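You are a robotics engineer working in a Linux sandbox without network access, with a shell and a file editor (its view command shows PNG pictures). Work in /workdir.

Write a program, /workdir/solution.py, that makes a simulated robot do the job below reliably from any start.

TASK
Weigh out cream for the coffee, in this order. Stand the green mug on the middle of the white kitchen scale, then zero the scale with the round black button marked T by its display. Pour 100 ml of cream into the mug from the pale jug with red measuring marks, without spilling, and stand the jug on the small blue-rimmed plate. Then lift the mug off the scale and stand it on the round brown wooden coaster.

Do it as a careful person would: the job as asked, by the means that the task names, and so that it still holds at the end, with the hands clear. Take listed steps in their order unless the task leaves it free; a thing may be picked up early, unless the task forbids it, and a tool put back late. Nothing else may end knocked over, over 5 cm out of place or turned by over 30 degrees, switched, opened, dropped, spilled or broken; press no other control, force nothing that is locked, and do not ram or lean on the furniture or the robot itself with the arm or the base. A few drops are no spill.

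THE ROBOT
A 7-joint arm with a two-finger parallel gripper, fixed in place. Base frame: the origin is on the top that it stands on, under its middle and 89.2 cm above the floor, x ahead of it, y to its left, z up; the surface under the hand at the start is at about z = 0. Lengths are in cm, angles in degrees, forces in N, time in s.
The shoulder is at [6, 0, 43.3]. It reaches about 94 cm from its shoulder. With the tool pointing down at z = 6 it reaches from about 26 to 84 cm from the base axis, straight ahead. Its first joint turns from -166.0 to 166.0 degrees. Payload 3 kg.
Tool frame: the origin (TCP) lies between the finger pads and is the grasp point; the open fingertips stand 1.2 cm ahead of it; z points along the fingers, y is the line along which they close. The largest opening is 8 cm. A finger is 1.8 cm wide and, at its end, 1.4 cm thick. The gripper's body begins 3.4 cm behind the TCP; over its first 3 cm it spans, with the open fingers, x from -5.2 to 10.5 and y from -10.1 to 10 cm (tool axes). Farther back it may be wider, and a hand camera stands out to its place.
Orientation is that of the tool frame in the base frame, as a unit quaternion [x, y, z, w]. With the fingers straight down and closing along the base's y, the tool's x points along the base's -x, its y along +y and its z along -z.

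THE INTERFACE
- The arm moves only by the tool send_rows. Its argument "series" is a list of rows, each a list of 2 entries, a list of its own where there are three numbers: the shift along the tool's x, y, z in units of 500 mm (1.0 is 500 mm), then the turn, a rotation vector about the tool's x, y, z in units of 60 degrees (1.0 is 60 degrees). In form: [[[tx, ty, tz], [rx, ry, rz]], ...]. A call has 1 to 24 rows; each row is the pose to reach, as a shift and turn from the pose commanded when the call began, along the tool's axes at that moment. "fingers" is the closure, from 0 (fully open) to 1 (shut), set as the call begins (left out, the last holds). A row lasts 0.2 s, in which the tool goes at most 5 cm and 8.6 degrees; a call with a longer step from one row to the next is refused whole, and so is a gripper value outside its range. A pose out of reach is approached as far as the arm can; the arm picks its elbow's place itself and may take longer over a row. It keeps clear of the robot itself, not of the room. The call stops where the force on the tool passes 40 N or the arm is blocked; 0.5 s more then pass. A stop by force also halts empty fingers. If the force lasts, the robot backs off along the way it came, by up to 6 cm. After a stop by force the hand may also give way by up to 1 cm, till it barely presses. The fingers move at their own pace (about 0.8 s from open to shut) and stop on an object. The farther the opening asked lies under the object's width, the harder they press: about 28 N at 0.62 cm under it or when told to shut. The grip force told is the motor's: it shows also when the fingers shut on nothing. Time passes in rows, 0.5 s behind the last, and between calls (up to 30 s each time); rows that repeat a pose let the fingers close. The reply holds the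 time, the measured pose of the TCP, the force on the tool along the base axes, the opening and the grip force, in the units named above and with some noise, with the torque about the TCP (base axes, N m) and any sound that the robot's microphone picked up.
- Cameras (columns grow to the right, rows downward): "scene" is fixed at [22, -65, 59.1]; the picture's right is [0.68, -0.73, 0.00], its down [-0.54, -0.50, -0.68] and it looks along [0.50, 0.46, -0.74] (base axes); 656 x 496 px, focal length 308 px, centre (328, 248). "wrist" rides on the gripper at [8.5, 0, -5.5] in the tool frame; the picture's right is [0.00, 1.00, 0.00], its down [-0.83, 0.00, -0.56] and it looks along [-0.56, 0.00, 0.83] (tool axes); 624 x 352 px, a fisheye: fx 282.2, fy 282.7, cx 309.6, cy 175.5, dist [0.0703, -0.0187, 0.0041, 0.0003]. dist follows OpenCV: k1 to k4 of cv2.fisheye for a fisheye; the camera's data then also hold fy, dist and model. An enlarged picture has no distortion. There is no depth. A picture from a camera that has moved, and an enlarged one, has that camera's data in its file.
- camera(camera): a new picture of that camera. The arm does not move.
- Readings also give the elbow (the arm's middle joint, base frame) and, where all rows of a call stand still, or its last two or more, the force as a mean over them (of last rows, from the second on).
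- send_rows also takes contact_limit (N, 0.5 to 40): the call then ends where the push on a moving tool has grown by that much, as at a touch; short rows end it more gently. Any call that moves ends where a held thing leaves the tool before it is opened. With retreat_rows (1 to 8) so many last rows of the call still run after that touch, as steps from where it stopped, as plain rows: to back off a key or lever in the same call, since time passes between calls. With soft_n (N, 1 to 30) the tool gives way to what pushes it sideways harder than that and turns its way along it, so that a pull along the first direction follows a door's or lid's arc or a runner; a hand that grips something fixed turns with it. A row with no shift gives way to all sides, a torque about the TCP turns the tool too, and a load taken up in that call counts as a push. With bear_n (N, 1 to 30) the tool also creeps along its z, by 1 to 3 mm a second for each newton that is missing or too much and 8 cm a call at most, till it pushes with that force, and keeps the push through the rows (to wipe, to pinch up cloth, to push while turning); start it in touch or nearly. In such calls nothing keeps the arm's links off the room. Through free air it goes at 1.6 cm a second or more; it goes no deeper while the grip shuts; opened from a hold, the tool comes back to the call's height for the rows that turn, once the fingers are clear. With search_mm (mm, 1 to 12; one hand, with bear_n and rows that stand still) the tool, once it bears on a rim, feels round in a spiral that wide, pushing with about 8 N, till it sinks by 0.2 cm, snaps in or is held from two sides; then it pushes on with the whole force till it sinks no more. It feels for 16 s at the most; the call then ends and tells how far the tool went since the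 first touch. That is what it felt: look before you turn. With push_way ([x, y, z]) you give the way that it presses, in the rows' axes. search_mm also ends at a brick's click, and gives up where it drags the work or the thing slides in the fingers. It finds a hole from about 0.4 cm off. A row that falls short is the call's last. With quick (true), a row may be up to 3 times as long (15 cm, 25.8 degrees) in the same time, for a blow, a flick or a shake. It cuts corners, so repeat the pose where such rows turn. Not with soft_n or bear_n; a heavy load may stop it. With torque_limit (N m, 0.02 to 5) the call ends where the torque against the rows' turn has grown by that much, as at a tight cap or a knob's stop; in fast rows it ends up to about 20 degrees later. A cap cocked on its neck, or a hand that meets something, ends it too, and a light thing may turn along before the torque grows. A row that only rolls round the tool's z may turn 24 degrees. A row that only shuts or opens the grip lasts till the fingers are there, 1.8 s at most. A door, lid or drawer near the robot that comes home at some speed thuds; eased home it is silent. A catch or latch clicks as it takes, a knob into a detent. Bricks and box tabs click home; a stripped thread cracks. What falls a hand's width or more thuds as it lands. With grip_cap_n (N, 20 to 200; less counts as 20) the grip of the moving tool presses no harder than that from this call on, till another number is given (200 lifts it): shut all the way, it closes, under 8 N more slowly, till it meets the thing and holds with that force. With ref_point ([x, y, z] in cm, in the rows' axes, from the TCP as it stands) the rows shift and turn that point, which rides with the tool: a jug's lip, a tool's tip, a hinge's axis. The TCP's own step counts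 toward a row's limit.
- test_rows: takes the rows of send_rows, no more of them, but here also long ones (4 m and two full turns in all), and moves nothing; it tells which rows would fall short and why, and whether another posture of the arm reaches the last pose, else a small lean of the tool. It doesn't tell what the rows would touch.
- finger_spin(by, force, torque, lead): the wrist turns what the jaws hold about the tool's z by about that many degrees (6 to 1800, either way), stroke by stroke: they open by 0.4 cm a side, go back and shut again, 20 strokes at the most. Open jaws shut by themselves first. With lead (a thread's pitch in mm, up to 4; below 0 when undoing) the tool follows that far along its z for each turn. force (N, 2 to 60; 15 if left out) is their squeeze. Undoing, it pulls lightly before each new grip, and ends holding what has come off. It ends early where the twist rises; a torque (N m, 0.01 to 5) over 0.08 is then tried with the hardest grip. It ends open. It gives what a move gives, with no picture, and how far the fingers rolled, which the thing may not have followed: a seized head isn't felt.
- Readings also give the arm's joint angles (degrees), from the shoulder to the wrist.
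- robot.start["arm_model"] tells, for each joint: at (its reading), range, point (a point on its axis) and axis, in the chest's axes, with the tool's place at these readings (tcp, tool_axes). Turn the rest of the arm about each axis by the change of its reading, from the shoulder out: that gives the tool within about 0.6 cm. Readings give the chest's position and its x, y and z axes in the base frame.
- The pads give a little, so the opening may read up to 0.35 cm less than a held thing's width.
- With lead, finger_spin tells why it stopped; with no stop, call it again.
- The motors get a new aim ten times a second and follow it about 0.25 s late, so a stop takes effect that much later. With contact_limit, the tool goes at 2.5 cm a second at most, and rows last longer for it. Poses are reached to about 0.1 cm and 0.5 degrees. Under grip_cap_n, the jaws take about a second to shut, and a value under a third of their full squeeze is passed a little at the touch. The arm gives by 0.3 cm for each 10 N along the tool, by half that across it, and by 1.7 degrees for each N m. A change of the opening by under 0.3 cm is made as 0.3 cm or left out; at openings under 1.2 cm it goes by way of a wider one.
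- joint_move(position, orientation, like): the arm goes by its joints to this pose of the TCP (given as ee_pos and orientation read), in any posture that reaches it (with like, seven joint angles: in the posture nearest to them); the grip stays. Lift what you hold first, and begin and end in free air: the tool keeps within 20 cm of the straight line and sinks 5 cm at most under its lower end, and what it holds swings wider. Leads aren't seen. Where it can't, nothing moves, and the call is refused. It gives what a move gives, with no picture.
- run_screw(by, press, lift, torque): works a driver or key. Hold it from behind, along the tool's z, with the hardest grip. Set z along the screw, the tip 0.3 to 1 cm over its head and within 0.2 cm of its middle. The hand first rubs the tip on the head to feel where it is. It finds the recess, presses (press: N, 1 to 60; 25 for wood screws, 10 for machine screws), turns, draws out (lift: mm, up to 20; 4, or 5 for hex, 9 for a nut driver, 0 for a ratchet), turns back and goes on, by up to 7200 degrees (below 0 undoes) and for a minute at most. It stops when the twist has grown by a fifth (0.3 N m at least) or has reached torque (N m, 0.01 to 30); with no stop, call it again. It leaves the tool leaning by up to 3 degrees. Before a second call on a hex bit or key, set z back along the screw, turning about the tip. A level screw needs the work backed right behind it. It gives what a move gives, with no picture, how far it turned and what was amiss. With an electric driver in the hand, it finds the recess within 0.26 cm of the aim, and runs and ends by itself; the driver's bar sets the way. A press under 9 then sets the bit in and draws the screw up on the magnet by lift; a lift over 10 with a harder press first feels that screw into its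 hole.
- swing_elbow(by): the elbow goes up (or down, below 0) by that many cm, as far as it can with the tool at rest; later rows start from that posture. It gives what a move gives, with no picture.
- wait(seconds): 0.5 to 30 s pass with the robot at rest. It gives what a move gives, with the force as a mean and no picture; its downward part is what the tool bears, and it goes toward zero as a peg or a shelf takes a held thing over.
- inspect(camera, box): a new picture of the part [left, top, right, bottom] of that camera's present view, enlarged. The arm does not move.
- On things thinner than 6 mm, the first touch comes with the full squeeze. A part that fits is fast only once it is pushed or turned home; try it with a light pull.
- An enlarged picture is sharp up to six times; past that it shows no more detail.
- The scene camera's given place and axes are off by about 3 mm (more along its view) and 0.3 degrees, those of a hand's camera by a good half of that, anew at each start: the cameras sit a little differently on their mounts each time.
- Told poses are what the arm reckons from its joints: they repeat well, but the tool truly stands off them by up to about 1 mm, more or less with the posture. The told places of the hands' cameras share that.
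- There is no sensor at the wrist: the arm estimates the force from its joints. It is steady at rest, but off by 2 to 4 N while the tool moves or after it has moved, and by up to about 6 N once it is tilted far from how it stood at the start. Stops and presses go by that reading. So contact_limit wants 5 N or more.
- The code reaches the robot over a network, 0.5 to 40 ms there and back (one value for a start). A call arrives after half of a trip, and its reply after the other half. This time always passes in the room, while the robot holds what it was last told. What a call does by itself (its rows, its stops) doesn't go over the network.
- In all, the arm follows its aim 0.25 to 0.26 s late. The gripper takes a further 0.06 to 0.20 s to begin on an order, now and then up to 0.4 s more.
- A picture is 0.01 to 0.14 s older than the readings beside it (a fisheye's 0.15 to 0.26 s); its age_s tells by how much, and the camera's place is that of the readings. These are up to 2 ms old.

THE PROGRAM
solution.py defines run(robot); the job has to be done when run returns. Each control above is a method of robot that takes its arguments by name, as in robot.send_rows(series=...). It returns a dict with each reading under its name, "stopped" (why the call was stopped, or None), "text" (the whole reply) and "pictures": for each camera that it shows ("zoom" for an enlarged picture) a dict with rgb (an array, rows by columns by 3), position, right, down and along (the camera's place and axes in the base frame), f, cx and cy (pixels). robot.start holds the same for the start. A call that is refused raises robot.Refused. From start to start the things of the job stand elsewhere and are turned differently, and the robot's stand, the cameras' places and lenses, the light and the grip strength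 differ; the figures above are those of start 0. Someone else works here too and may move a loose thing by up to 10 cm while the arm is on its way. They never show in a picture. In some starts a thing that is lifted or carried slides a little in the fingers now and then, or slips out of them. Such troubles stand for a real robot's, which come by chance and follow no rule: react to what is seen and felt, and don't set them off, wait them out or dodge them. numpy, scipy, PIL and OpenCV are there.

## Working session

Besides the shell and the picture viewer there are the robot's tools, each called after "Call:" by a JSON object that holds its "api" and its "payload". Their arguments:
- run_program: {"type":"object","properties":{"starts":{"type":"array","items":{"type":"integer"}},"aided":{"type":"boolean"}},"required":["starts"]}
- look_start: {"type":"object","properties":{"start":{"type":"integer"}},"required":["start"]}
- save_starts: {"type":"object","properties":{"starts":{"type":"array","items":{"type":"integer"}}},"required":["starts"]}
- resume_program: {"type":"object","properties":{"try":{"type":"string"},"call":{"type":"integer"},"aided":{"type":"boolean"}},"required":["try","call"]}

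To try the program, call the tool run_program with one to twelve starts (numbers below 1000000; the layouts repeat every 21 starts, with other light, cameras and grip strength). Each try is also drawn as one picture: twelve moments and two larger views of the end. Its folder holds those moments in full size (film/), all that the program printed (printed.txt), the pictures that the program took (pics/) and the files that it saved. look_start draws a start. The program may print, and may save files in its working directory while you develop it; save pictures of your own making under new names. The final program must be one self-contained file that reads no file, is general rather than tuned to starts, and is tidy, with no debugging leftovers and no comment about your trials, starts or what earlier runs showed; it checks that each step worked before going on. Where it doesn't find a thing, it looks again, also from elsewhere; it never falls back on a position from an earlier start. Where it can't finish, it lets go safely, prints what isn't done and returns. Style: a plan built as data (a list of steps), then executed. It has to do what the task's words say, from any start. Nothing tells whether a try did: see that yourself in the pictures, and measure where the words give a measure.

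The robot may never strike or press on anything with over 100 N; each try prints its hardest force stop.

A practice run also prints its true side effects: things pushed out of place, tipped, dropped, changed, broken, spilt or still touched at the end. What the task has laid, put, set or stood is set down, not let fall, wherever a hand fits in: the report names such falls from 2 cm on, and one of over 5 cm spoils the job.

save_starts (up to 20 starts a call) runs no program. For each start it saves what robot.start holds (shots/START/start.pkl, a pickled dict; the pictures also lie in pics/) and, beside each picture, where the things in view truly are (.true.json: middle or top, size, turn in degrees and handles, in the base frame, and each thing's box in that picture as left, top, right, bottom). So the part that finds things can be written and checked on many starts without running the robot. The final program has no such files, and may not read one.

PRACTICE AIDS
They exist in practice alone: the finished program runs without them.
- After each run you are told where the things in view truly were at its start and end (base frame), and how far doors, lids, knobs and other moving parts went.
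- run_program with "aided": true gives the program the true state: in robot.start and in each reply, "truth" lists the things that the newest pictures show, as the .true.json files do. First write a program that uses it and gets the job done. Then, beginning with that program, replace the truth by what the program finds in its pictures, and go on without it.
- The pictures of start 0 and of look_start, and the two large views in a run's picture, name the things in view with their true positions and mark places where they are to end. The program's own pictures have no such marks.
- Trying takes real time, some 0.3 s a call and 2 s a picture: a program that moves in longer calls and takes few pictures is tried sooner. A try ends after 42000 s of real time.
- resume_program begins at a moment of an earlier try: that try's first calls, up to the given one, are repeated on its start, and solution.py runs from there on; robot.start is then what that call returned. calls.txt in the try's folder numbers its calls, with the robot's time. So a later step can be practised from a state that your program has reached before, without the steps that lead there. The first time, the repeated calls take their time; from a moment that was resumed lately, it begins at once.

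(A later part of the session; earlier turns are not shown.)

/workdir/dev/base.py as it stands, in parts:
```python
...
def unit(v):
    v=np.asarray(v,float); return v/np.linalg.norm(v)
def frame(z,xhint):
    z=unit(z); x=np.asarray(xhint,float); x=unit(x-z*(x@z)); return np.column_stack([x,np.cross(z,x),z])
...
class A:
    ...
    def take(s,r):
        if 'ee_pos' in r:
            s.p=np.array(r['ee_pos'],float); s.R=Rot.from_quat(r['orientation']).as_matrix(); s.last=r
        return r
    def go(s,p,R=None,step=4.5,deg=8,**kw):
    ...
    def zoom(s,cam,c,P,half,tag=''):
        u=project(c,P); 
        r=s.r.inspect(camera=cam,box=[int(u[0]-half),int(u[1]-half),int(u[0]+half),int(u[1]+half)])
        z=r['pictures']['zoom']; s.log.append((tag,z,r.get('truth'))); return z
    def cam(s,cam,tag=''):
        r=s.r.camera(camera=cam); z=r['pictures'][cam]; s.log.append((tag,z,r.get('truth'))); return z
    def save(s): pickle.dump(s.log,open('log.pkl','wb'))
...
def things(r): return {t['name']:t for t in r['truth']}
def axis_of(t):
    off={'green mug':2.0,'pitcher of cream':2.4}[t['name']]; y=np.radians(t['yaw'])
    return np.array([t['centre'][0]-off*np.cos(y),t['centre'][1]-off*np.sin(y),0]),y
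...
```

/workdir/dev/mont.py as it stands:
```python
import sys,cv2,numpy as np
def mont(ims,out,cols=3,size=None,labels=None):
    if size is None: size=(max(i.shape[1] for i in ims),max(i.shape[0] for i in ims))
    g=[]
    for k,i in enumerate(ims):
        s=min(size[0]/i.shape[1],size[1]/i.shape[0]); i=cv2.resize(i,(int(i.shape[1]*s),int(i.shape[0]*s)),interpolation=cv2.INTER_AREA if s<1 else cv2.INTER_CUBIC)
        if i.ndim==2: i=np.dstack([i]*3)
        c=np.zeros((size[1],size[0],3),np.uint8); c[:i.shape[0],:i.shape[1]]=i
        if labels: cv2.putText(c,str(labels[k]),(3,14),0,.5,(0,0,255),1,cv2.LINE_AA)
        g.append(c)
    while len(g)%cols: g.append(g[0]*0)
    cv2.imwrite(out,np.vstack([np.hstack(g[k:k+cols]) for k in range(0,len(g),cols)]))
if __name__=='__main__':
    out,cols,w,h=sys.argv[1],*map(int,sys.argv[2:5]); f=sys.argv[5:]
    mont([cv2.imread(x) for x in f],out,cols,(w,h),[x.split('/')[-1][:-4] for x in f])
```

View /workdir/dev/m.png

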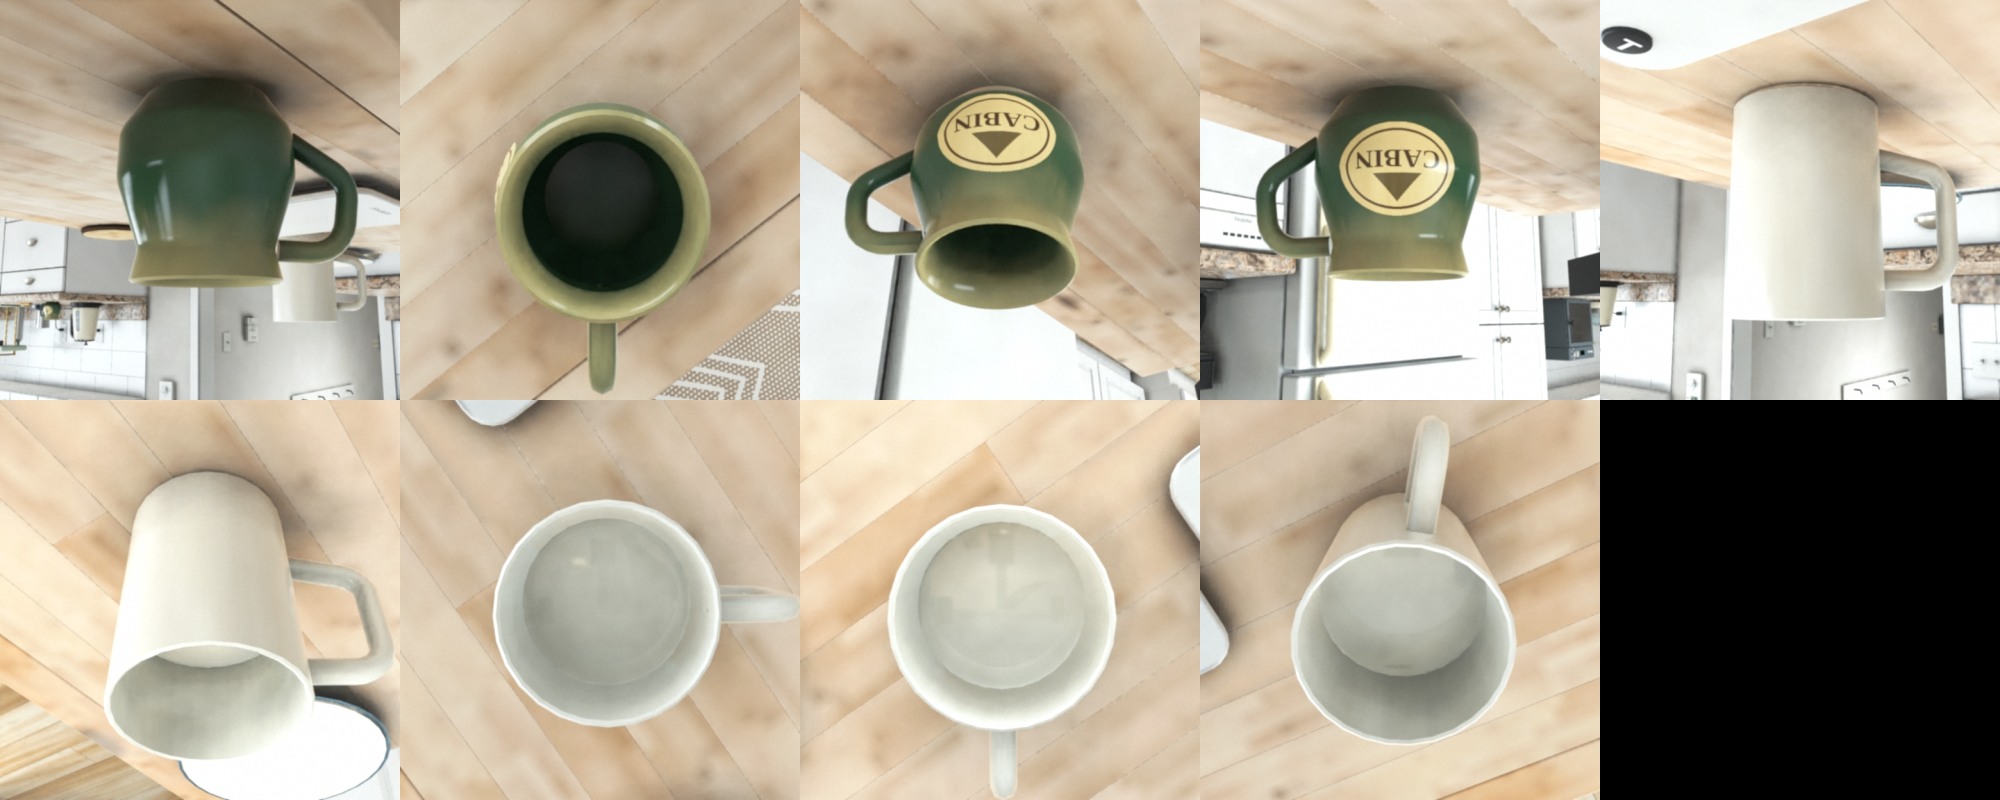

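View /workdir/dev/m2.png

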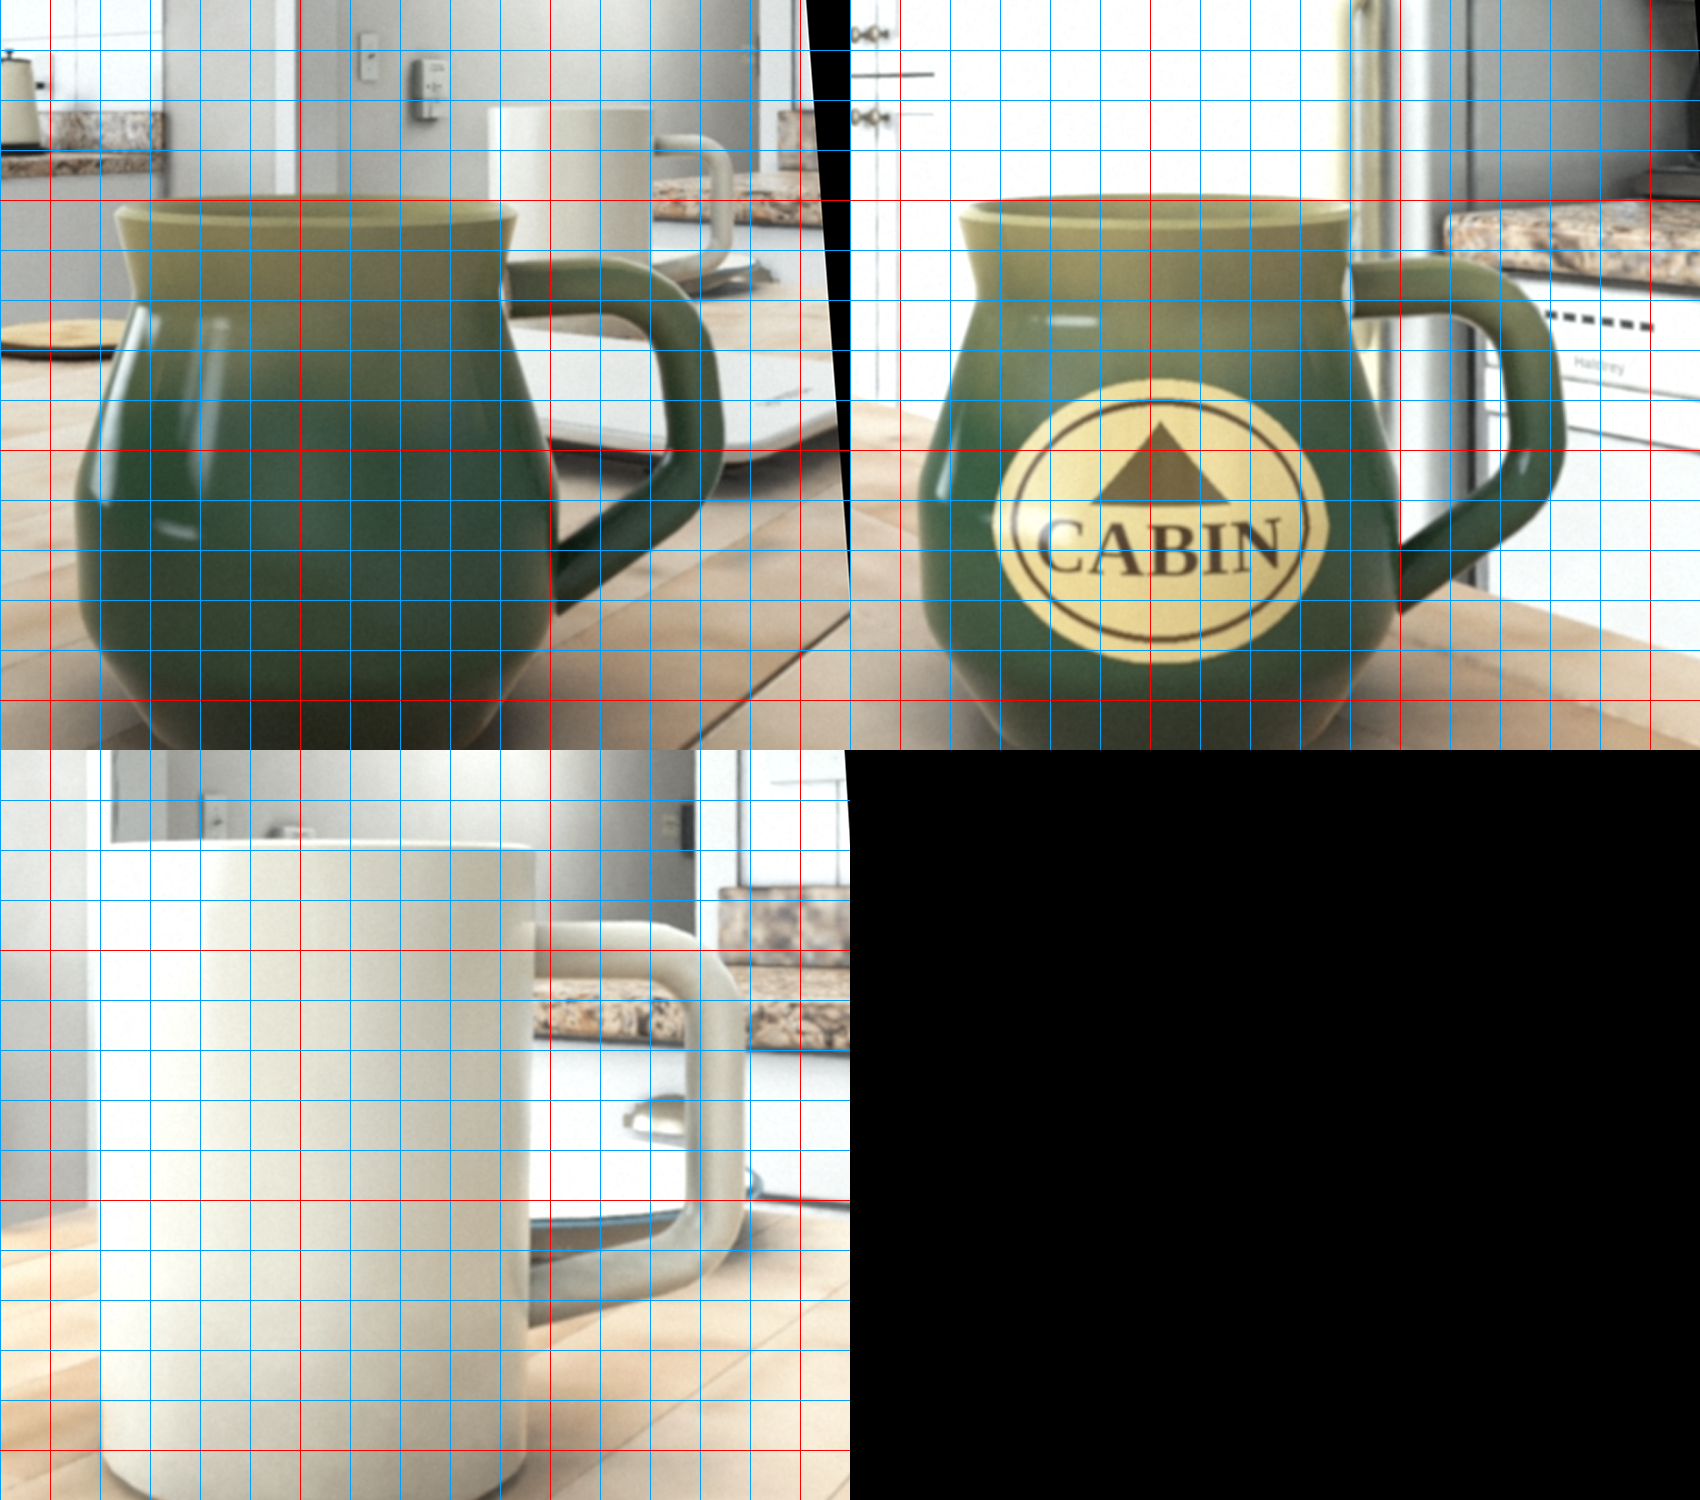

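```bash
cd /workdir; sed -i "s/'green mug':2.0,'pitcher of cream':2.4/'green mug':1.75,'pitcher of cream':2.15/" dev/base.py; cat >> dev/base.py <<'E'
def er(a): return np.array([np.cos(a),np.sin(a),0.])
UP=np.array([0,0,1.])
def hold(s,fingers,n=5,**kw): return s.take(s.r.send_rows(series=[[[0,0,0],[0,0,0]]]*n,fingers=fingers,**kw))
A.hold=hold
def show(a,n,tag):
    r=a.take(a.r.wait(seconds=.6)); t=things(r).get(n)
    if t is None: t=things(a.r.camera(camera='scene')).get(n)
    if t is None: print(tag,'unseen'); return
    print(tag,'t',r['time_s'],'gap',r['finger_gap'],r['finger_force'],'F',r['ft_force'],r['moment'],t['centre'],t['yaw'],t['tilt'],'in tool',(a.R.T@(t['centre']-a.p)).round(2),(a.R.T@(t['handles'][0]-a.p)).round(2))
    return t
E
cat > dev/e3.py <<'E'
def run(robot):
    a=A(robot); T=things(robot.start); n='pitcher of cream'
    for kind,r,z,phi,lean in [('rim',4.2,10.3,90,0),('rim',4.2,10.6,-90,0),('h',5.6,9.8,0,0),('h',7.4,9.3,0,0)]:
        t=things(robot.camera(camera='scene')).get(n) or things(robot.camera(camera='wrist'))[n]
        c,y=axis_of(t); e=er(y+np.radians(phi)); p=c+r*e+z*UP
        x=-er(y)
        R=frame(-UP,x)
        a.hold(.6); a.jp(p+10*UP,R); a.go(p,R); show(a,n,'at')
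        a.hold(1.0); show(a,n,'shut '+kind)
        a.go(p+5*UP,R,step=1); show(a,n,'lifted'); 
        robot.wait(seconds=5); t=show(a,n,'later'); robot.camera(camera='scene'); a.zoom('scene',robot.start['pictures']['scene'],p,70)
        if kind=='rim':
            R2=Rot.from_rotvec(np.cross(UP,-er(y))*np.radians(35)).as_matrix()@R
            a.go(p+8*UP,R2,deg=3); show(a,n,'tilted'); robot.wait(seconds=5); show(a,n,'later')
            R2=Rot.from_rotvec(np.cross(UP,-e)*np.radians(35)).as_matrix()@R
            a.go(p+10*UP,R2,deg=3); show(a,n,'tilted away'); robot.wait(seconds=5); show(a,n,'later')
            a.go(p+5*UP,R,deg=3); show(a,n,'back')
        a.go(p+.05*UP,R,step=.5); show(a,n,'down'); a.hold(.6); a.go(p+12*UP,R); show(a,n,'free')
    a.save()
E
cat dev/base.py dev/e3.py > solution.py
```

```text
(no output)
```

Call:
{"api": "run_program", "payload": {"starts": [0], "aided": true}}

```text
start 0: the program ran to its end; ended at 156 s after 92 calls; force stops 0; side effects: none; picture: runs/005_start0/film.png
truly, at the start (base frame, cm): green mug middle [34.5, 0.9, 4.9], turned 5.0 degrees; kitchen scale pan top [46.2, -24.8, 1.8], turned -45.0 degrees; kitchen scale tare button middle [42.7, -36.0, 1.9], slid to -0.0 (shut 0.0, open 0.2); pitcher of cream middle [53.3, -47.1, 6.0], turned 9.0 degrees; used side plate middle [60.9, -68.4, 1.0], turned -137.0 degrees; birch coaster middle [25.2, -44.5, 0.4], turned 52.0 degrees; kitchen scale middle [44.9, -26.1, 0.9], turned -45.0 degrees
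truly, at the end (base frame, cm): green mug middle [34.5, 0.9, 4.9], turned 5.0 degrees; kitchen scale pan top [46.2, -24.8, 1.8], turned -45.0 degrees; kitchen scale tare button middle [42.7, -36.0, 1.9], slid to -0.0 (shut 0.0, open 0.2); pitcher of cream middle [54.4, -47.0, 6.0], turned 8.0 degrees; used side plate middle [60.9, -68.4, 1.0], turned -137.0 degrees; birch coaster middle [25.2, -44.5, 0.4], turned 52.0 degrees; kitchen scale middle [44.9, -26.1, 0.9], turned -45.0 degrees
truly, parts that move: kitchen scale tare button slides from 0 (shut) to 2 (open) mm: -0 at the start, -0 to -0 on the way, -0 at the end
 [-0.1, 0.2, -5.3] [-0.01, 0.29, -0.02] [53.8, -50.3, 14.5] 9.0 36 in tool [-2.26  3.98  4.64] [-8.03  3.95  4.64]
back t 96.8 gap 0.29 27.9 F [0.3, -0.7, -5.6] [-0.18, 0.04, 0.06] [53.4, -47.0, 10.9] 9.0 1 in tool [-2.25  3.97  4.69] [-8.12  3.95  4.73]
down t 100.4 gap 0.29 28.3 F [-0.6, -1.4, -2.1] [-0.15, -0.08, -0.06] [53.3, -47.1, 6.1] 9.0 1 in tool [-2.23  3.91  4.7 ] [-8.11  4.    4.7 ]
free t 104.6 gap 3.19 0.1 F [0.7, 0.4, 0.8] [0.03, -0.14, -0.05] [53.4, -47.1, 6.0] 9.0 0 in tool [-2.17  3.86 16.6 ] [-7.94  3.87 16.62]
jp [ 56.8 -46.6  19.8] e 0.00 [-43.  41.  -0.  94.   0.  45. -52.] [-42.3, 41.2, -0.2, 93.5, 0.0, 45.3, -51.3] dt 1.2 None fkerr [ 0.06 -0.01  0.04]
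at t 109.6 gap 3.19 0.0 F [-0.1, -0.4, 0.4] [0.13, -0.01, -0.09] [53.4, -47.1, 6.0] 9.0 0 in tool [3.48 0.   3.83] [-2.29  0.02  3.83]
shut h t 112.4 gap 1.18 28.3 F [0.1, -0.2, 0.6] [0.09, -0.24, 0.01] [53.3, -47.1, 6.0] 9.0 0 in tool [3.59 0.05 3.83] [-2.28 -0.01  3.83]
lifted t 115.1 gap 1.18 28.0 F [0.8, -1.2, -6.6] [0.24, -0.25, -0.07] [53.9, -47.0, 10.4] 9.0 9 in tool [ 2.95 -0.03  4.34] [-2.82 -0.01  3.46]
later t 121.7 gap 1.18 28.3 F [0.7, -1.2, -6.7] [0.24, -0.25, -0.07] [53.9, -47.0, 10.4] 9.0 9 in tool [ 2.95 -0.03  4.34] [-2.82 -0.01  3.46]
down t 125.4 gap 1.16 27.5 F [3.7, -0.4, 3.4] [0.01, 0.15, -0.06] [53.6, -47.1, 6.3] 9.0 3 in tool [3.32 0.08 4.04] [-2.55  0.05  3.65]
free t 130.0 gap 3.16 0.1 F [0.6, -1.1, -0.8] [0.09, -0.03, -0.03] [53.8, -47.1, 6.0] 9.0 0 in tool [ 2.95 -0.24 15.41] [-2.82 -0.24 15.51]
jp [ 59.  -46.3  19.3] e 0.00 [-41.  44.  -0.  89.   0.  47. -50.] [-41.0, 44.0, -0.1, 89.3, -0.1, 46.6, -49.8] dt 0.9 None fkerr [ 0.01  0.02 -0.03]
at t 134.6 gap 3.16 0.1 F [0.5, 0.4, 0.0] [0.02, 0.01, -0.08] [53.8, -47.1, 6.0] 9.0 0 in tool [5.27 0.04 3.26] [-0.5  -0.01  3.29]
shut h t 137.7 gap 1.2 28.1 F [1.3, 1.0, 0.0] [-0.04, 0.01, -0.07] [53.8, -47.1, 6.0] 9.0 0 in tool [5.28 0.01 3.25] [-0.49 -0.02  3.27]
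lifted t 140.5 gap 1.2 28.6 F [-0.4, -0.7, -6.3] [0.17, -0.39, 0.0] [55.1, -46.9, 9.4] 9.0 20 in tool [ 3.87 -0.02  4.97] [-1.6   0.04  2.96]
later t 147.2 gap 1.19 27.4 F [-0.4, -0.8, -6.3] [0.17, -0.36, 0.01] [55.6, -46.8, 9.0] 9.0 26 in tool [3.35 0.   5.36] [-1.9  -0.01  2.74]
down t 151.0 gap 1.2 27.9 F [4.0, -0.2, 3.7] [0.01, 0.29, -0.11] [54.2, -47.1, 6.3] 9.0 2 in tool [ 5.03 -0.01  3.41] [-0.74 -0.02  3.15]
free t 155.8 gap 3.2 0.0 F [-0.9, -0.7, -0.1] [0.14, -0.11, -0.11] [54.4, -47.0, 6.0] 8.0 0 in tool [ 4.62 -0.02 14.83] [-1.13 -0.13 14.92]
```

```bash
cd /workdir; head -26 runs/005_start0/printed.txt; cd runs/005_start0/pics; python3 ../../../dev/mont.py /workdir/dev/m.png 4 480 364 *_zoom.png
```

```text
jp [ 50.5 -43.3  20.3] e 0.00 [-44.  31.   0. 112.  -0.  38. -53.] [-44.1, 30.8, -0.1, 111.4, 0.1, 38.0, -53.1] dt 1.9 None fkerr [ 0.03  0.06 -0.05]
at t 6.2 gap 3.24 0.0 F [0.0, 0.5, 0.2] [-0.05, 0.07, 0.05] [53.3, -47.1, 6.0] 9.0 0 in tool [-2.08 -4.17  4.37] [-7.87 -4.11  4.38]
shut rim t 9.2 gap 0.29 27.8 F [-0.3, -0.3, 0.6] [-0.34, -0.08, -0.02] [53.3, -46.9, 6.0] 9.0 0 in tool [-2.11 -3.92  4.42] [-7.88 -3.95  4.43]
lifted t 11.8 gap 0.29 27.9 F [0.5, -0.3, -5.9] [0.24, 0.21, -0.15] [53.2, -46.7, 10.8] 9.0 2 in tool [-2.09 -3.88  4.42] [-7.86 -3.9   4.41]
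later t 18.5 gap 0.29 28.5 F [0.6, -0.2, -5.8] [0.22, 0.22, -0.16] [53.2, -46.7, 10.8] 9.0 2 in tool [-2.09 -3.88  4.43] [-7.86 -3.9   4.42]
tilted t 22.6 gap 0.29 28.4 F [0.6, -1.5, -8.7] [0.28, 0.05, 0.09] [55.3, -46.5, 15.8] 8.0 35 in tool [-2.13 -3.88  4.44] [-7.92 -3.88  4.43]
later t 29.2 gap 0.29 27.9 F [0.8, -1.6, -8.7] [0.3, 0.06, 0.11] [55.3, -46.5, 15.8] 8.0 35 in tool [-2.13 -3.88  4.44] [-7.92 -3.88  4.43]
tilted away t 34.2 gap 0.29 28.7 F [0.7, -1.0, -6.9] [0.25, -0.14, -0.07] [52.7, -43.7, 14.5] 9.0 36 in tool [-2.11 -3.95  4.45] [-7.88 -3.93  4.42]
later t 40.9 gap 0.29 27.8 F [0.6, -1.1, -6.9] [0.26, -0.16, -0.06] [52.7, -43.7, 14.5] 9.0 36 in tool [-2.11 -3.95  4.45] [-7.89 -3.85  4.48]
back t 45.0 gap 0.29 28.1 F [1.5, -1.8, -4.8] [0.49, 0.17, -0.07] [53.2, -46.7, 10.8] 9.0 2 in tool [-2.06 -3.91  4.44] [-7.95 -3.85  4.52]
down t 48.6 gap 0.29 28.1 F [0.5, -0.5, -3.6] [-0.02, -0.08, 0.08] [53.2, -46.9, 6.0] 9.0 0 in tool [-2.05 -3.94  4.45] [-7.94 -3.88  4.44]
free t 52.8 gap 3.19 0.1 F [1.0, -1.1, 0.4] [0.12, 0.07, 0.04] [53.2, -46.8, 6.0] 9.0 0 in tool [-2.18 -3.78 16.33] [-7.95 -3.75 16.3 ]
jp [ 51.7 -51.3  20.6] e 0.00 [-48.  40.  -1.  94.   1.  46. -58.] [-47.5, 40.0, -1.0, 94.3, 1.2, 45.6, -57.7] dt 1.2 None fkerr [ 0.01 -0.03  0.01]
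at t 57.8 gap 3.19 0.1 F [0.4, -1.6, 0.2] [0.27, -0.07, -0.04] [53.2, -46.8, 6.0] 9.0 0 in tool [-2.3   4.21  4.6 ] [-8.07  4.17  4.56]
shut rim t 60.9 gap 0.29 27.8 F [-1.0, -0.9, 2.2] [0.52, 0.05, 0.18] [53.2, -46.9, 6.0] 9.0 0 in tool [-2.26  4.04  4.65] [-8.03  3.98  4.62]
lifted t 63.5 gap 0.29 27.6 F [0.0, -0.6, -6.3] [-0.13, -0.09, -0.02] [53.4, -47.1, 10.8] 9.0 2 in tool [-2.27  3.9   4.73] [-8.04  3.92  4.73]
later t 70.1 gap 0.29 27.7 F [-0.1, -0.6, -6.4] [-0.12, -0.1, -0.02] [53.4, -47.1, 10.8] 9.0 2 in tool [-2.27  3.9   4.73] [-8.04  3.92  4.73]
tilted t 74.2 gap 0.29 28.3 F [-1.6, -1.6, -8.5] [-0.21, -0.1, 0.04] [55.6, -46.7, 16.1] 9.0 35 in tool [-2.24  3.93  4.65] [-8.03  3.92  4.66]
later t 80.8 gap 0.29 27.9 F [-1.5, -1.6, -8.6] [-0.21, -0.09, 0.04] [55.6, -46.7, 16.1] 9.0 35 in tool [-2.25  3.93  4.64] [-8.03  3.92  4.66]
tilted away t 85.9 gap 0.29 28.2 F [-0.2, 0.2, -5.5] [0.0, 0.3, -0.02] [53.8, -50.3, 14.5] 9.0 36 in tool [-2.27  3.98  4.63] [-8.04  3.95  4.63]
later t 92.5 gap 0.29 28.2 F [-0.1, 0.2, -5.3] [-0.01, 0.29, -0.02] [53.8, -50.3, 14.5] 9.0 36 in tool [-2.26  3.98  4.64] [-8.03  3.95  4.64]
back t 96.8 gap 0.29 27.9 F [0.3, -0.7, -5.6] [-0.18, 0.04, 0.06] [53.4, -47.0, 10.9] 9.0 1 in tool [-2.25  3.97  4.69] [-8.12  3.95  4.73]
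down t 100.4 gap 0.29 28.3 F [-0.6, -1.4, -2.1] [-0.15, -0.08, -0.06] [53.3, -47.1, 6.1] 9.0 1 in tool [-2.23  3.91  4.7 ] [-8.11  4.    4.7 ]
free t 104.6 gap 3.19 0.1 F [0.7, 0.4, 0.8] [0.03, -0.14, -0.05] [53.4, -47.1, 6.0] 9.0 0 in tool [-2.17  3.86 16.6 ] [-7.94  3.87 16.62]
jp [ 56.8 -46.6  19.8] e 0.00 [-43.  41.  -0.  94.   0.  45. -52.] [-42.3, 41.2, -0.2, 93.5, 0.0, 45.3, -51.3] dt 1.2 None fkerr [ 0.06 -0.01  0.04]
at t 109.6 gap 3.19 0.0 F [-0.1, -0.4, 0.4] [0.13, -0.01, -0.09] [53.4, -47.1, 6.0] 9.0 0 in tool [3.48 0.   3.83] [-2.29  0.02  3.83]
```

View /workdir/dev/m.png

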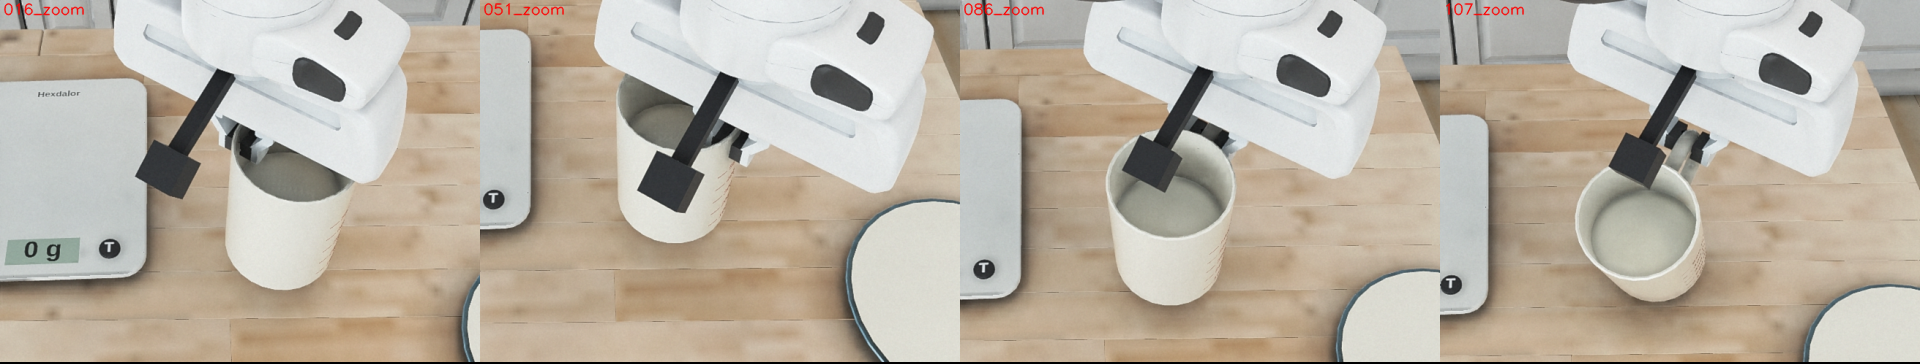

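```bash
cd /workdir; cat > dev/e4.py <<'E'
def rot(ax,deg): return Rot.from_rotvec(unit(ax)*np.radians(deg)).as_matrix()
def run(robot):
    a=A(robot); T=things(robot.start); n='green mug'; sc=robot.start['pictures']['scene']
    pan=np.array(T['kitchen scale pan']['top']); sy=np.radians(T['kitchen scale pan']['yaw']); btn=np.array(T['kitchen scale tare button']['handles'][0])
    disp=btn-5.5*er(sy)
    def read(tag): a.zoom('scene',sc,disp,28,tag)
    for k,(z,fl) in enumerate([(8.8,0),(9.0,9.5),(8.4,5)]):
        t=things(robot.camera(camera='scene')).get(n) or things(robot.camera(camera='wrist'))[n]
        c,y=axis_of(t); e=er(y+np.radians(-90)); p=c+3.55*e+z*UP
        R=rot(np.cross(UP,e),fl)@frame(-UP,-er(y))
        a.hold(.7); a.jp(p-8*R[:,2],R); a.go(p,R,step=2); show(a,n,'at')
        a.hold(1.0); show(a,n,'shut')
        a.go(p+5*UP,R,step=1); show(a,n,'lifted'); a.cam('wrist','mug held')
        if k==2: break
        a.go(p+.05*UP,R,step=.5); show(a,n,'down'); a.hold(.7); a.go(p-10*R[:,2],R); show(a,n,'free')
    Q=rot(UP,40); p2=pan+Q@(p-c); R2=Q@R
    a.go(p2+5*UP,R2,step=2,deg=4); a.go(p2+.6*UP,R2,step=1); read('above')
    for d in [.3,.1,0,-.1,-.2]:
        a.go(p2+d*UP,R2); show(a,n,'lower %.1f'%d); read('low%.1f'%d)
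    a.hold(.7); read('open'); a.go(p2-12*R2[:,2],R2); read('free'); show(a,n,'free')
    away=unit((btn-pan)*[1,1,0]); R=frame(-UP,away)
    a.hold(1.0); a.go(btn+20*UP); a.jp(btn+20*UP,R); a.go(btn+2.2*UP,R); a.cam('wrist','btn')
    r=a.go(btn+.5*UP,R,step=.2,contact_limit=6); print(r['text']); read('pressed')
    a.go(btn+4*UP,R); read('released'); robot.wait(seconds=1); read('+1');robot.wait(seconds=2); read('+3'); a.go(btn+22*UP,R)
    n='pitcher of cream'
    c,y=axis_of(T[n]); d=unit((pan-c)*[1,1,0]); print('pour dir',d)
    e=rot(UP,-115)@d; p=c+4.15*e+10.4*UP; R=frame(-UP,np.cross(UP,e))
    a.hold(.7); a.jp(p+12*UP,R); a.go(p,R,step=2); a.hold(1.0); a.go(p+8*UP,R,step=1); show(a,n,'lifted'); a.cam('wrist','jug held')
    lip=c+4.3*d+12*UP; off=p-lip; ax=np.cross(UP,d)
    L=pan-1.5*d+(9.9+4.2)*UP
    def pose(th,L): Q=rot(ax,th); return L+Q@off,Q@R
    a.go(*pose(0,L-5*d+6*UP),step=2)
    for th,dl in [(15,-3*d+3*UP),(30,-1*d+1.5*UP),(38,0*d+.6*UP)]: a.go(*pose(th,L+dl),step=2,deg=4)
    for th in np.arange(40,62.1,1.0):
        r=a.go(*pose(th,L)); print(th,r['time_s'],r['text'].split('chest axes')[1][60:]); read('%d'%th); 
        if th>46:
            robot.wait(seconds=1.5); read('%d+'%th)
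        if th in (50,54): a.cam('wrist','pour'); a.go(*pose(th+.5,L)); a.zoom('scene',sc,L,70,'pour'); print(robot.camera(camera='scene')['truth'])
    a.go(*pose(30,L+2*UP),deg=4); read('back'); a.go(*pose(0,L-5*d+6*UP),step=2,deg=4); read('up'); show(a,n,'after')
    a.go(p+8*UP,R,step=2); a.go(p,R,step=.5); a.hold(.7); a.go(p+12*UP,R)
    a.save()
E
cat dev/base.py dev/e4.py > solution.py
```

```text
(no output)
```

Call:
{"api": "run_program", "payload": {"starts": [0], "aided": true}}

```text
start 0: the program ran to its end; ended at 177 s after 183 calls; force stops 0; side effects: none; picture: runs/006_start0/film.png
truly, at the start (base frame, cm): green mug middle [34.5, 0.9, 4.9], turned 5.0 degrees; kitchen scale pan top [46.2, -24.8, 1.8], turned -45.0 degrees; kitchen scale tare button middle [42.7, -36.0, 1.9], slid to -0.0 (shut 0.0, open 0.2); pitcher of cream middle [53.3, -47.1, 6.0], turned 9.0 degrees; used side plate middle [60.9, -68.4, 1.0], turned -137.0 degrees; birch coaster middle [25.2, -44.5, 0.4], turned 52.0 degrees; kitchen scale middle [44.9, -26.1, 0.9], turned -45.0 degrees
truly, at the end (base frame, cm): green mug middle [46.9, -23.3, 6.7], turned 48.0 degrees; kitchen scale pan top [46.2, -24.8, 1.8], turned -45.0 degrees; kitchen scale tare button middle [42.7, -36.0, 1.9], slid to -0.0 (shut 0.0, open 0.2); pitcher of cream middle [54.5, -45.5, 6.0], turned -1.0 degrees; used side plate middle [60.9, -68.4, 1.0], turned -137.0 degrees; birch coaster middle [25.2, -44.5, 0.4], turned 52.0 degrees; kitchen scale middle [44.9, -26.1, 0.9], turned -45.0 degrees
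truly, parts that move: kitchen scale tare button slides from 0 (shut) to 2 (open) mm: -0 at the start, -0 to 1.5 on the way, -0 at the end
]
42.0 113.1 , 1.0]]
43.0 113.8 , 1.0]]
44.0 114.6 , 1.0]]
45.0 115.3 , 1.0]]
46.0 116.1 , 1.0]]
47.0 116.8 , 1.0]]
48.0 119.6 , 1.0]]
49.0 122.4 , 1.0]]
50.0 125.2 -0.0001, 1.0]]
[{'name': 'green mug', 'centre': [46.9, -23.3, 6.7], 'size': [13.1, 9.1, 9.9], 'yaw': 48.0, 'tilt': 0, 'foot_top_z': [1.8, 11.7], 'handles': [[50.8, -19.1, 7.8]]}, {'name': 'kitchen scale pan', 'top': [46.2, -24.8, 1.8], 'size': [14.6, 14.0], 'yaw': -45.0}, {'name': 'kitchen scale tare button', 'centre': [42.7, -36.0, 1.9], 'handles': [[42.7, -36.0, 2.1]], 'moves': 'slides', 'axis': [0.0, 0.0, -1.0], 'now': -0.0, 'shut_open': [0.0, 0.2]}, {'name': 'pitcher of cream', 'centre': [50.5, -32.7, 15.2], 'size': [13.2, 8.4, 12.0], 'yaw': 10.0, 'tilt': 46, 'foot_top_z': [7.3, 23.2], 'handles': [[56.2, -31.8, 15.9]]}, {'name': 'used side plate', 'centre': [60.9, -68.4, 1.0], 'size': [17.6, 17.6, 2.0], 'yaw': -137.0, 'tilt': 0, 'foot_top_z': [0.0, 2.0]}, {'name': 'birch coaster', 'centre': [25.2, -44.5, 0.4], 'size': [9.2, 9.2, 0.8], 'yaw': 52.0, 'tilt': 0, 'foot_top_z': [0.0, 0.8]}, {'name': 'kitchen scale', 'centre': [44.9, -26.1, 0.9], 'size': [17.0, 22.0, 1.8], 'yaw': -45.0, 'tilt': 0, 'foot_top_z': [0.0, 1.8]}]
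51.0 128.8 , 1.0]]
52.0 131.6 , 1.0]]
53.0 134.4 , 1.0]]
54.0 137.2 , 1.0]]
[{'name': 'green mug', 'centre': [46.9, -23.3, 6.7], 'size': [13.1, 9.1, 9.9], 'yaw': 48.0, 'tilt': 0, 'foot_top_z': [1.8, 11.7], 'handles': [[50.8, -19.1, 7.8]]}, {'name': 'kitchen scale tare button', 'centre': [42.7, -36.0, 1.9], 'handles': [[42.7, -36.0, 2.1]], 'moves': 'slides', 'axis': [0.0, 0.0, -1.0], 'now': -0.0, 'shut_open': [0.0, 0.2]}, {'name': 'pitcher of cream', 'centre': [50.8, -32.6, 15.6], 'size': [13.2, 8.4, 12.0], 'yaw': 11.0, 'tilt': 48, 'foot_top_z': [7.6, 23.7], 'handles': [[56.4, -31.6, 16.5]]}, {'name': 'used side plate', 'centre': [60.9, -68.4, 1.0], 'size': [17.6, 17.6, 2.0], 'yaw': -137.0, 'tilt': 0, 'foot_top_z': [0.0, 2.0]}, {'name': 'birch coaster', 'centre': [25.2, -44.5, 0.4], 'size': [9.2, 9.2, 0.8], 'yaw': 52.0, 'tilt': 0, 'foot_top_z': [0.0, 0.8]}, {'name': 'kitchen scale', 'centre': [44.9, -26.1, 0.9], 'size': [17.0, 22.0, 1.8], 'yaw': -45.0, 'tilt': 0, 'foot_top_z': [0.0, 1.8]}]
55.0 140.8 , 1.0]]
56.0 143.6 , 1.0]]
57.0 146.3 , 1.0]]
58.0 149.1 , 1.0]]
59.0 151.9 , 1.0]]
60.0 154.9 , 1.0]]
61.0 157.7 , 1.0]]
62.0 160.4 , 1.0]]
after t 167.9 gap 0.29 27.4 F [0.6, -0.6, -5.9] [-0.09, -0.13, -0.03] [51.1, -34.3, 16.0] 5.0 10 in tool [ 1.67 -1.87  4.26] [3.44 3.68 3.85]
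```

```bash
cd /workdir; head -42 runs/006_start0/printed.txt; cat > dev/showlog.py <<'E'
import sys; sys.path.insert(0,'dev')
from base import *
from mont import mont
L=pickle.load(open(sys.argv[1]+'/log.pkl','rb'))
big=('mug held','btn','jug held','pour')
S=[(t,c) for t,c,_ in L if t not in big]; B=[(t,c) for t,c,_ in L if t in big]
mont([c['rgb'][...,::-1] for t,c in S],'dev/m.png',10,(190,144),[t for t,c in S])
mont([c['rgb'][...,::-1] for t,c in B],'dev/m2.png',3,(624,400),[t for t,c in B])
E
python3 dev/showlog.py runs/006_start0
```

```text
jp [33.1 -2.8 16.8] e 2.08 [   7.   16.  -18.  147. -163.  -18. -208.] [95.2, 7.3, -84.9, 173.6, 51.1, 9.4, -45.3] dt 4.7 None fkerr [ 0.01  0.04 -0.  ]
at t 9.9 gap 2.4 0.0 F [0.0, 0.2, 1.6] [0.06, -0.05, 0.01] [34.5, 0.9, 4.9] 5.0 0 in tool [-1.77  3.55  3.95] [-7.49  3.56  2.85]
shut t 13.0 gap 0.58 27.9 F [0.3, 2.0, 1.7] [0.32, -0.09, -0.05] [34.5, 0.8, 5.0] 5.0 0 in tool [-1.76  3.37  3.91] [-7.48  3.39  2.91]
lifted t 15.6 gap 0.52 27.9 F [0.6, -0.6, -4.0] [-0.04, 0.08, -0.03] [34.6, 0.5, 9.7] 5.0 4 in tool [-1.81  3.19  4.1 ] [-7.54  3.19  3.02]
down t 19.3 gap 0.53 28.1 F [0.3, -4.1, 8.8] [0.42, 0.1, -0.01] [34.6, 0.4, 5.1] 5.0 3 in tool [-1.82  3.19  4.03] [-7.55  3.27  3.02]
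free t 24.5 gap 2.42 0.1 F [0.4, -0.6, -0.6] [0.07, -0.05, -0.02] [34.6, 0.1, 4.9] 5.0 0 in tool [-1.71  2.65 13.52] [-7.44  2.65 12.46]
jp [33.3 -4.9 16.9] e 0.00 [ -8.  -1.   3. 172.  42.  14. -51.] [9.3, -1.6, -15.1, 172.6, 40.1, 14.0, -50.2] dt 4.1 None fkerr [-0.    0.03 -0.02]
at t 32.9 gap 2.42 0.1 F [0.3, 0.2, 0.2] [0.06, 0.02, -0.1] [34.6, 0.1, 4.9] 5.0 0 in tool [-1.75  2.82  4.59] [-7.47  3.01  3.49]
shut t 35.9 gap 0.54 28.1 F [-0.3, 0.2, 1.0] [-0.11, -0.04, -0.1] [34.6, 0.1, 5.0] 5.0 0 in tool [-1.75  2.87  4.48] [-7.47  3.04  3.49]
lifted t 38.7 gap 0.52 28.2 F [-0.9, 0.6, -4.5] [-0.06, -0.14, -0.15] [34.6, 0.1, 10.1] 5.0 2 in tool [-1.8   2.88  4.4 ] [-7.52  3.05  3.42]
down t 42.4 gap 0.52 28.1 F [-0.1, 0.2, -2.3] [-0.22, -0.07, 0.03] [34.7, 0.2, 5.2] 5.0 2 in tool [-1.8   2.89  4.51] [-7.42  2.99  3.42]
free t 47.0 gap 2.42 0.1 F [-0.2, -0.3, 0.0] [0.04, 0.0, -0.12] [34.7, 0.3, 4.9] 5.0 0 in tool [-1.9   2.96 14.66] [-7.52  3.16 13.56]
jp [33.3 -4.1 16.4] e 1.43 [ 10.   0. -11. 173.  38.   8. -44.] [1.8, 0.4, -2.9, 173.7, 38.1, 8.2, -43.9] dt 1.6 None fkerr [-0.01 -0.03 -0.02]
at t 52.6 gap 2.42 0.1 F [0.9, -0.3, 1.4] [0.09, -0.06, -0.06] [34.7, 0.3, 4.9] 5.0 0 in tool [-1.68  3.27  3.84] [-7.31  3.37  2.75]
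shut t 55.6 gap 0.55 28.0 F [0.7, -0.1, 1.1] [-0.02, -0.06, -0.01] [34.6, 0.5, 5.3] 5.0 7 in tool [-1.64  3.5   3.42] [-7.35  3.48  2.4 ]
lifted t 58.3 gap 0.55 28.1 F [0.2, -1.7, -5.4] [0.08, -0.03, -0.07] [34.6, 0.5, 10.3] 5.0 7 in tool [-1.66  3.51  3.44] [-7.37  3.42  2.35]
lower 0.3 t 65.2 gap 0.55 27.8 F [0.3, 0.1, -3.2] [-0.07, -0.04, -0.11] [47.2, -23.5, 7.4] 45.0 7 in tool [-1.6   3.48  3.45] [-7.4   3.43  2.33]
lower 0.1 t 67.1 gap 0.55 28.2 F [0.1, 0.4, -2.3] [-0.17, -0.19, -0.09] [47.2, -23.4, 7.2] 45.0 7 in tool [-1.7   3.57  3.44] [-7.35  3.51  2.42]
lower 0.0 t 69.0 gap 0.55 28.1 F [0.0, -0.1, -2.2] [-0.07, -0.2, -0.06] [47.2, -23.4, 7.1] 45.0 7 in tool [-1.7   3.45  3.46] [-7.36  3.4   2.38]
lower -0.1 t 70.8 gap 0.55 28.1 F [-0.6, 0.2, 1.0] [-0.04, -0.12, -0.02] [47.2, -23.5, 7.1] 45.0 7 in tool [-1.61  3.54  3.46] [-7.41  3.5   2.36]
lower -0.2 t 72.7 gap 0.55 27.6 F [-1.2, -0.1, 7.6] [0.0, 0.01, -0.04] [47.2, -23.5, 7.1] 45.0 7 in tool [-1.61  3.55  3.44] [-7.41  3.5   2.33]
free t 77.3 gap 2.35 0.1 F [-0.4, -0.5, 0.5] [0.05, -0.18, -0.12] [46.9, -23.3, 6.7] 48.0 0 in tool [-1.58  3.78 15.42] [-7.31  4.08 14.35]
jp [ 42.7 -36.   22.1] e 0.00 [ -45.   15.    1.  135.   -0.   30. -117.] [-45.3, 14.7, 0.8, 134.8, -0.5, 30.4, -116.7] dt 1.4 None fkerr [0.07 0.01 0.04]
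stopped stopped in row 9: the force on the tool changed by as much as was asked; the commanded pose now lies on the row's line, as far along as the tool got
time_s: 85.4
ee_pos: [42.68, -35.98, 3.15]
orientation: [-0.595, 0.804, 0.0, 0.0]
ft_force: [0.4, 0.8, 2.7]
moment: [0.04, -0.15, -0.06]
finger_gap: 0.0
finger_force: 22.3
joint angles: [-45.3, 44.0, 0.5, 126.1, -2.2, 9.9, -115.7]
elbow: [25.7, -19.81, 60.31]
joints allow a turn about the tool's z of: [280.0, -140.0]
chest position: [0.01, -0.01, 43.3]
chest axes: [[1.0, 0.0, 0.0], [0.0, 1.0, 0.0], [0.0, 0.0, 1.0]]
heard: click
stopped in row 9: the force on the tool changed by as much as was asked; the commanded pose now lies on the row's line, as far along as the tool got
pour dir [-0.21471678  0.97667636  0.        ]
jp [ 55.2 -48.3  22.4] e 0.00 [-37.  39.  -8.  93.   7.  48.  54.] [-36.1, 39.1, -9.8, 93.5, 8.2, 48.1, 53.3] dt 4.7 None fkerr [0.05 0.03 0.04]
lifted t 105.3 gap 0.29 28.0 F [0.1, -0.5, -5.7] [0.1, -0.24, -0.01] [53.6, -47.0, 13.9] 6.0 1 in tool [ 0.95 -1.86  4.41] [2.69 3.7  4.34]
40.0 111.6 , 1.0]]
```

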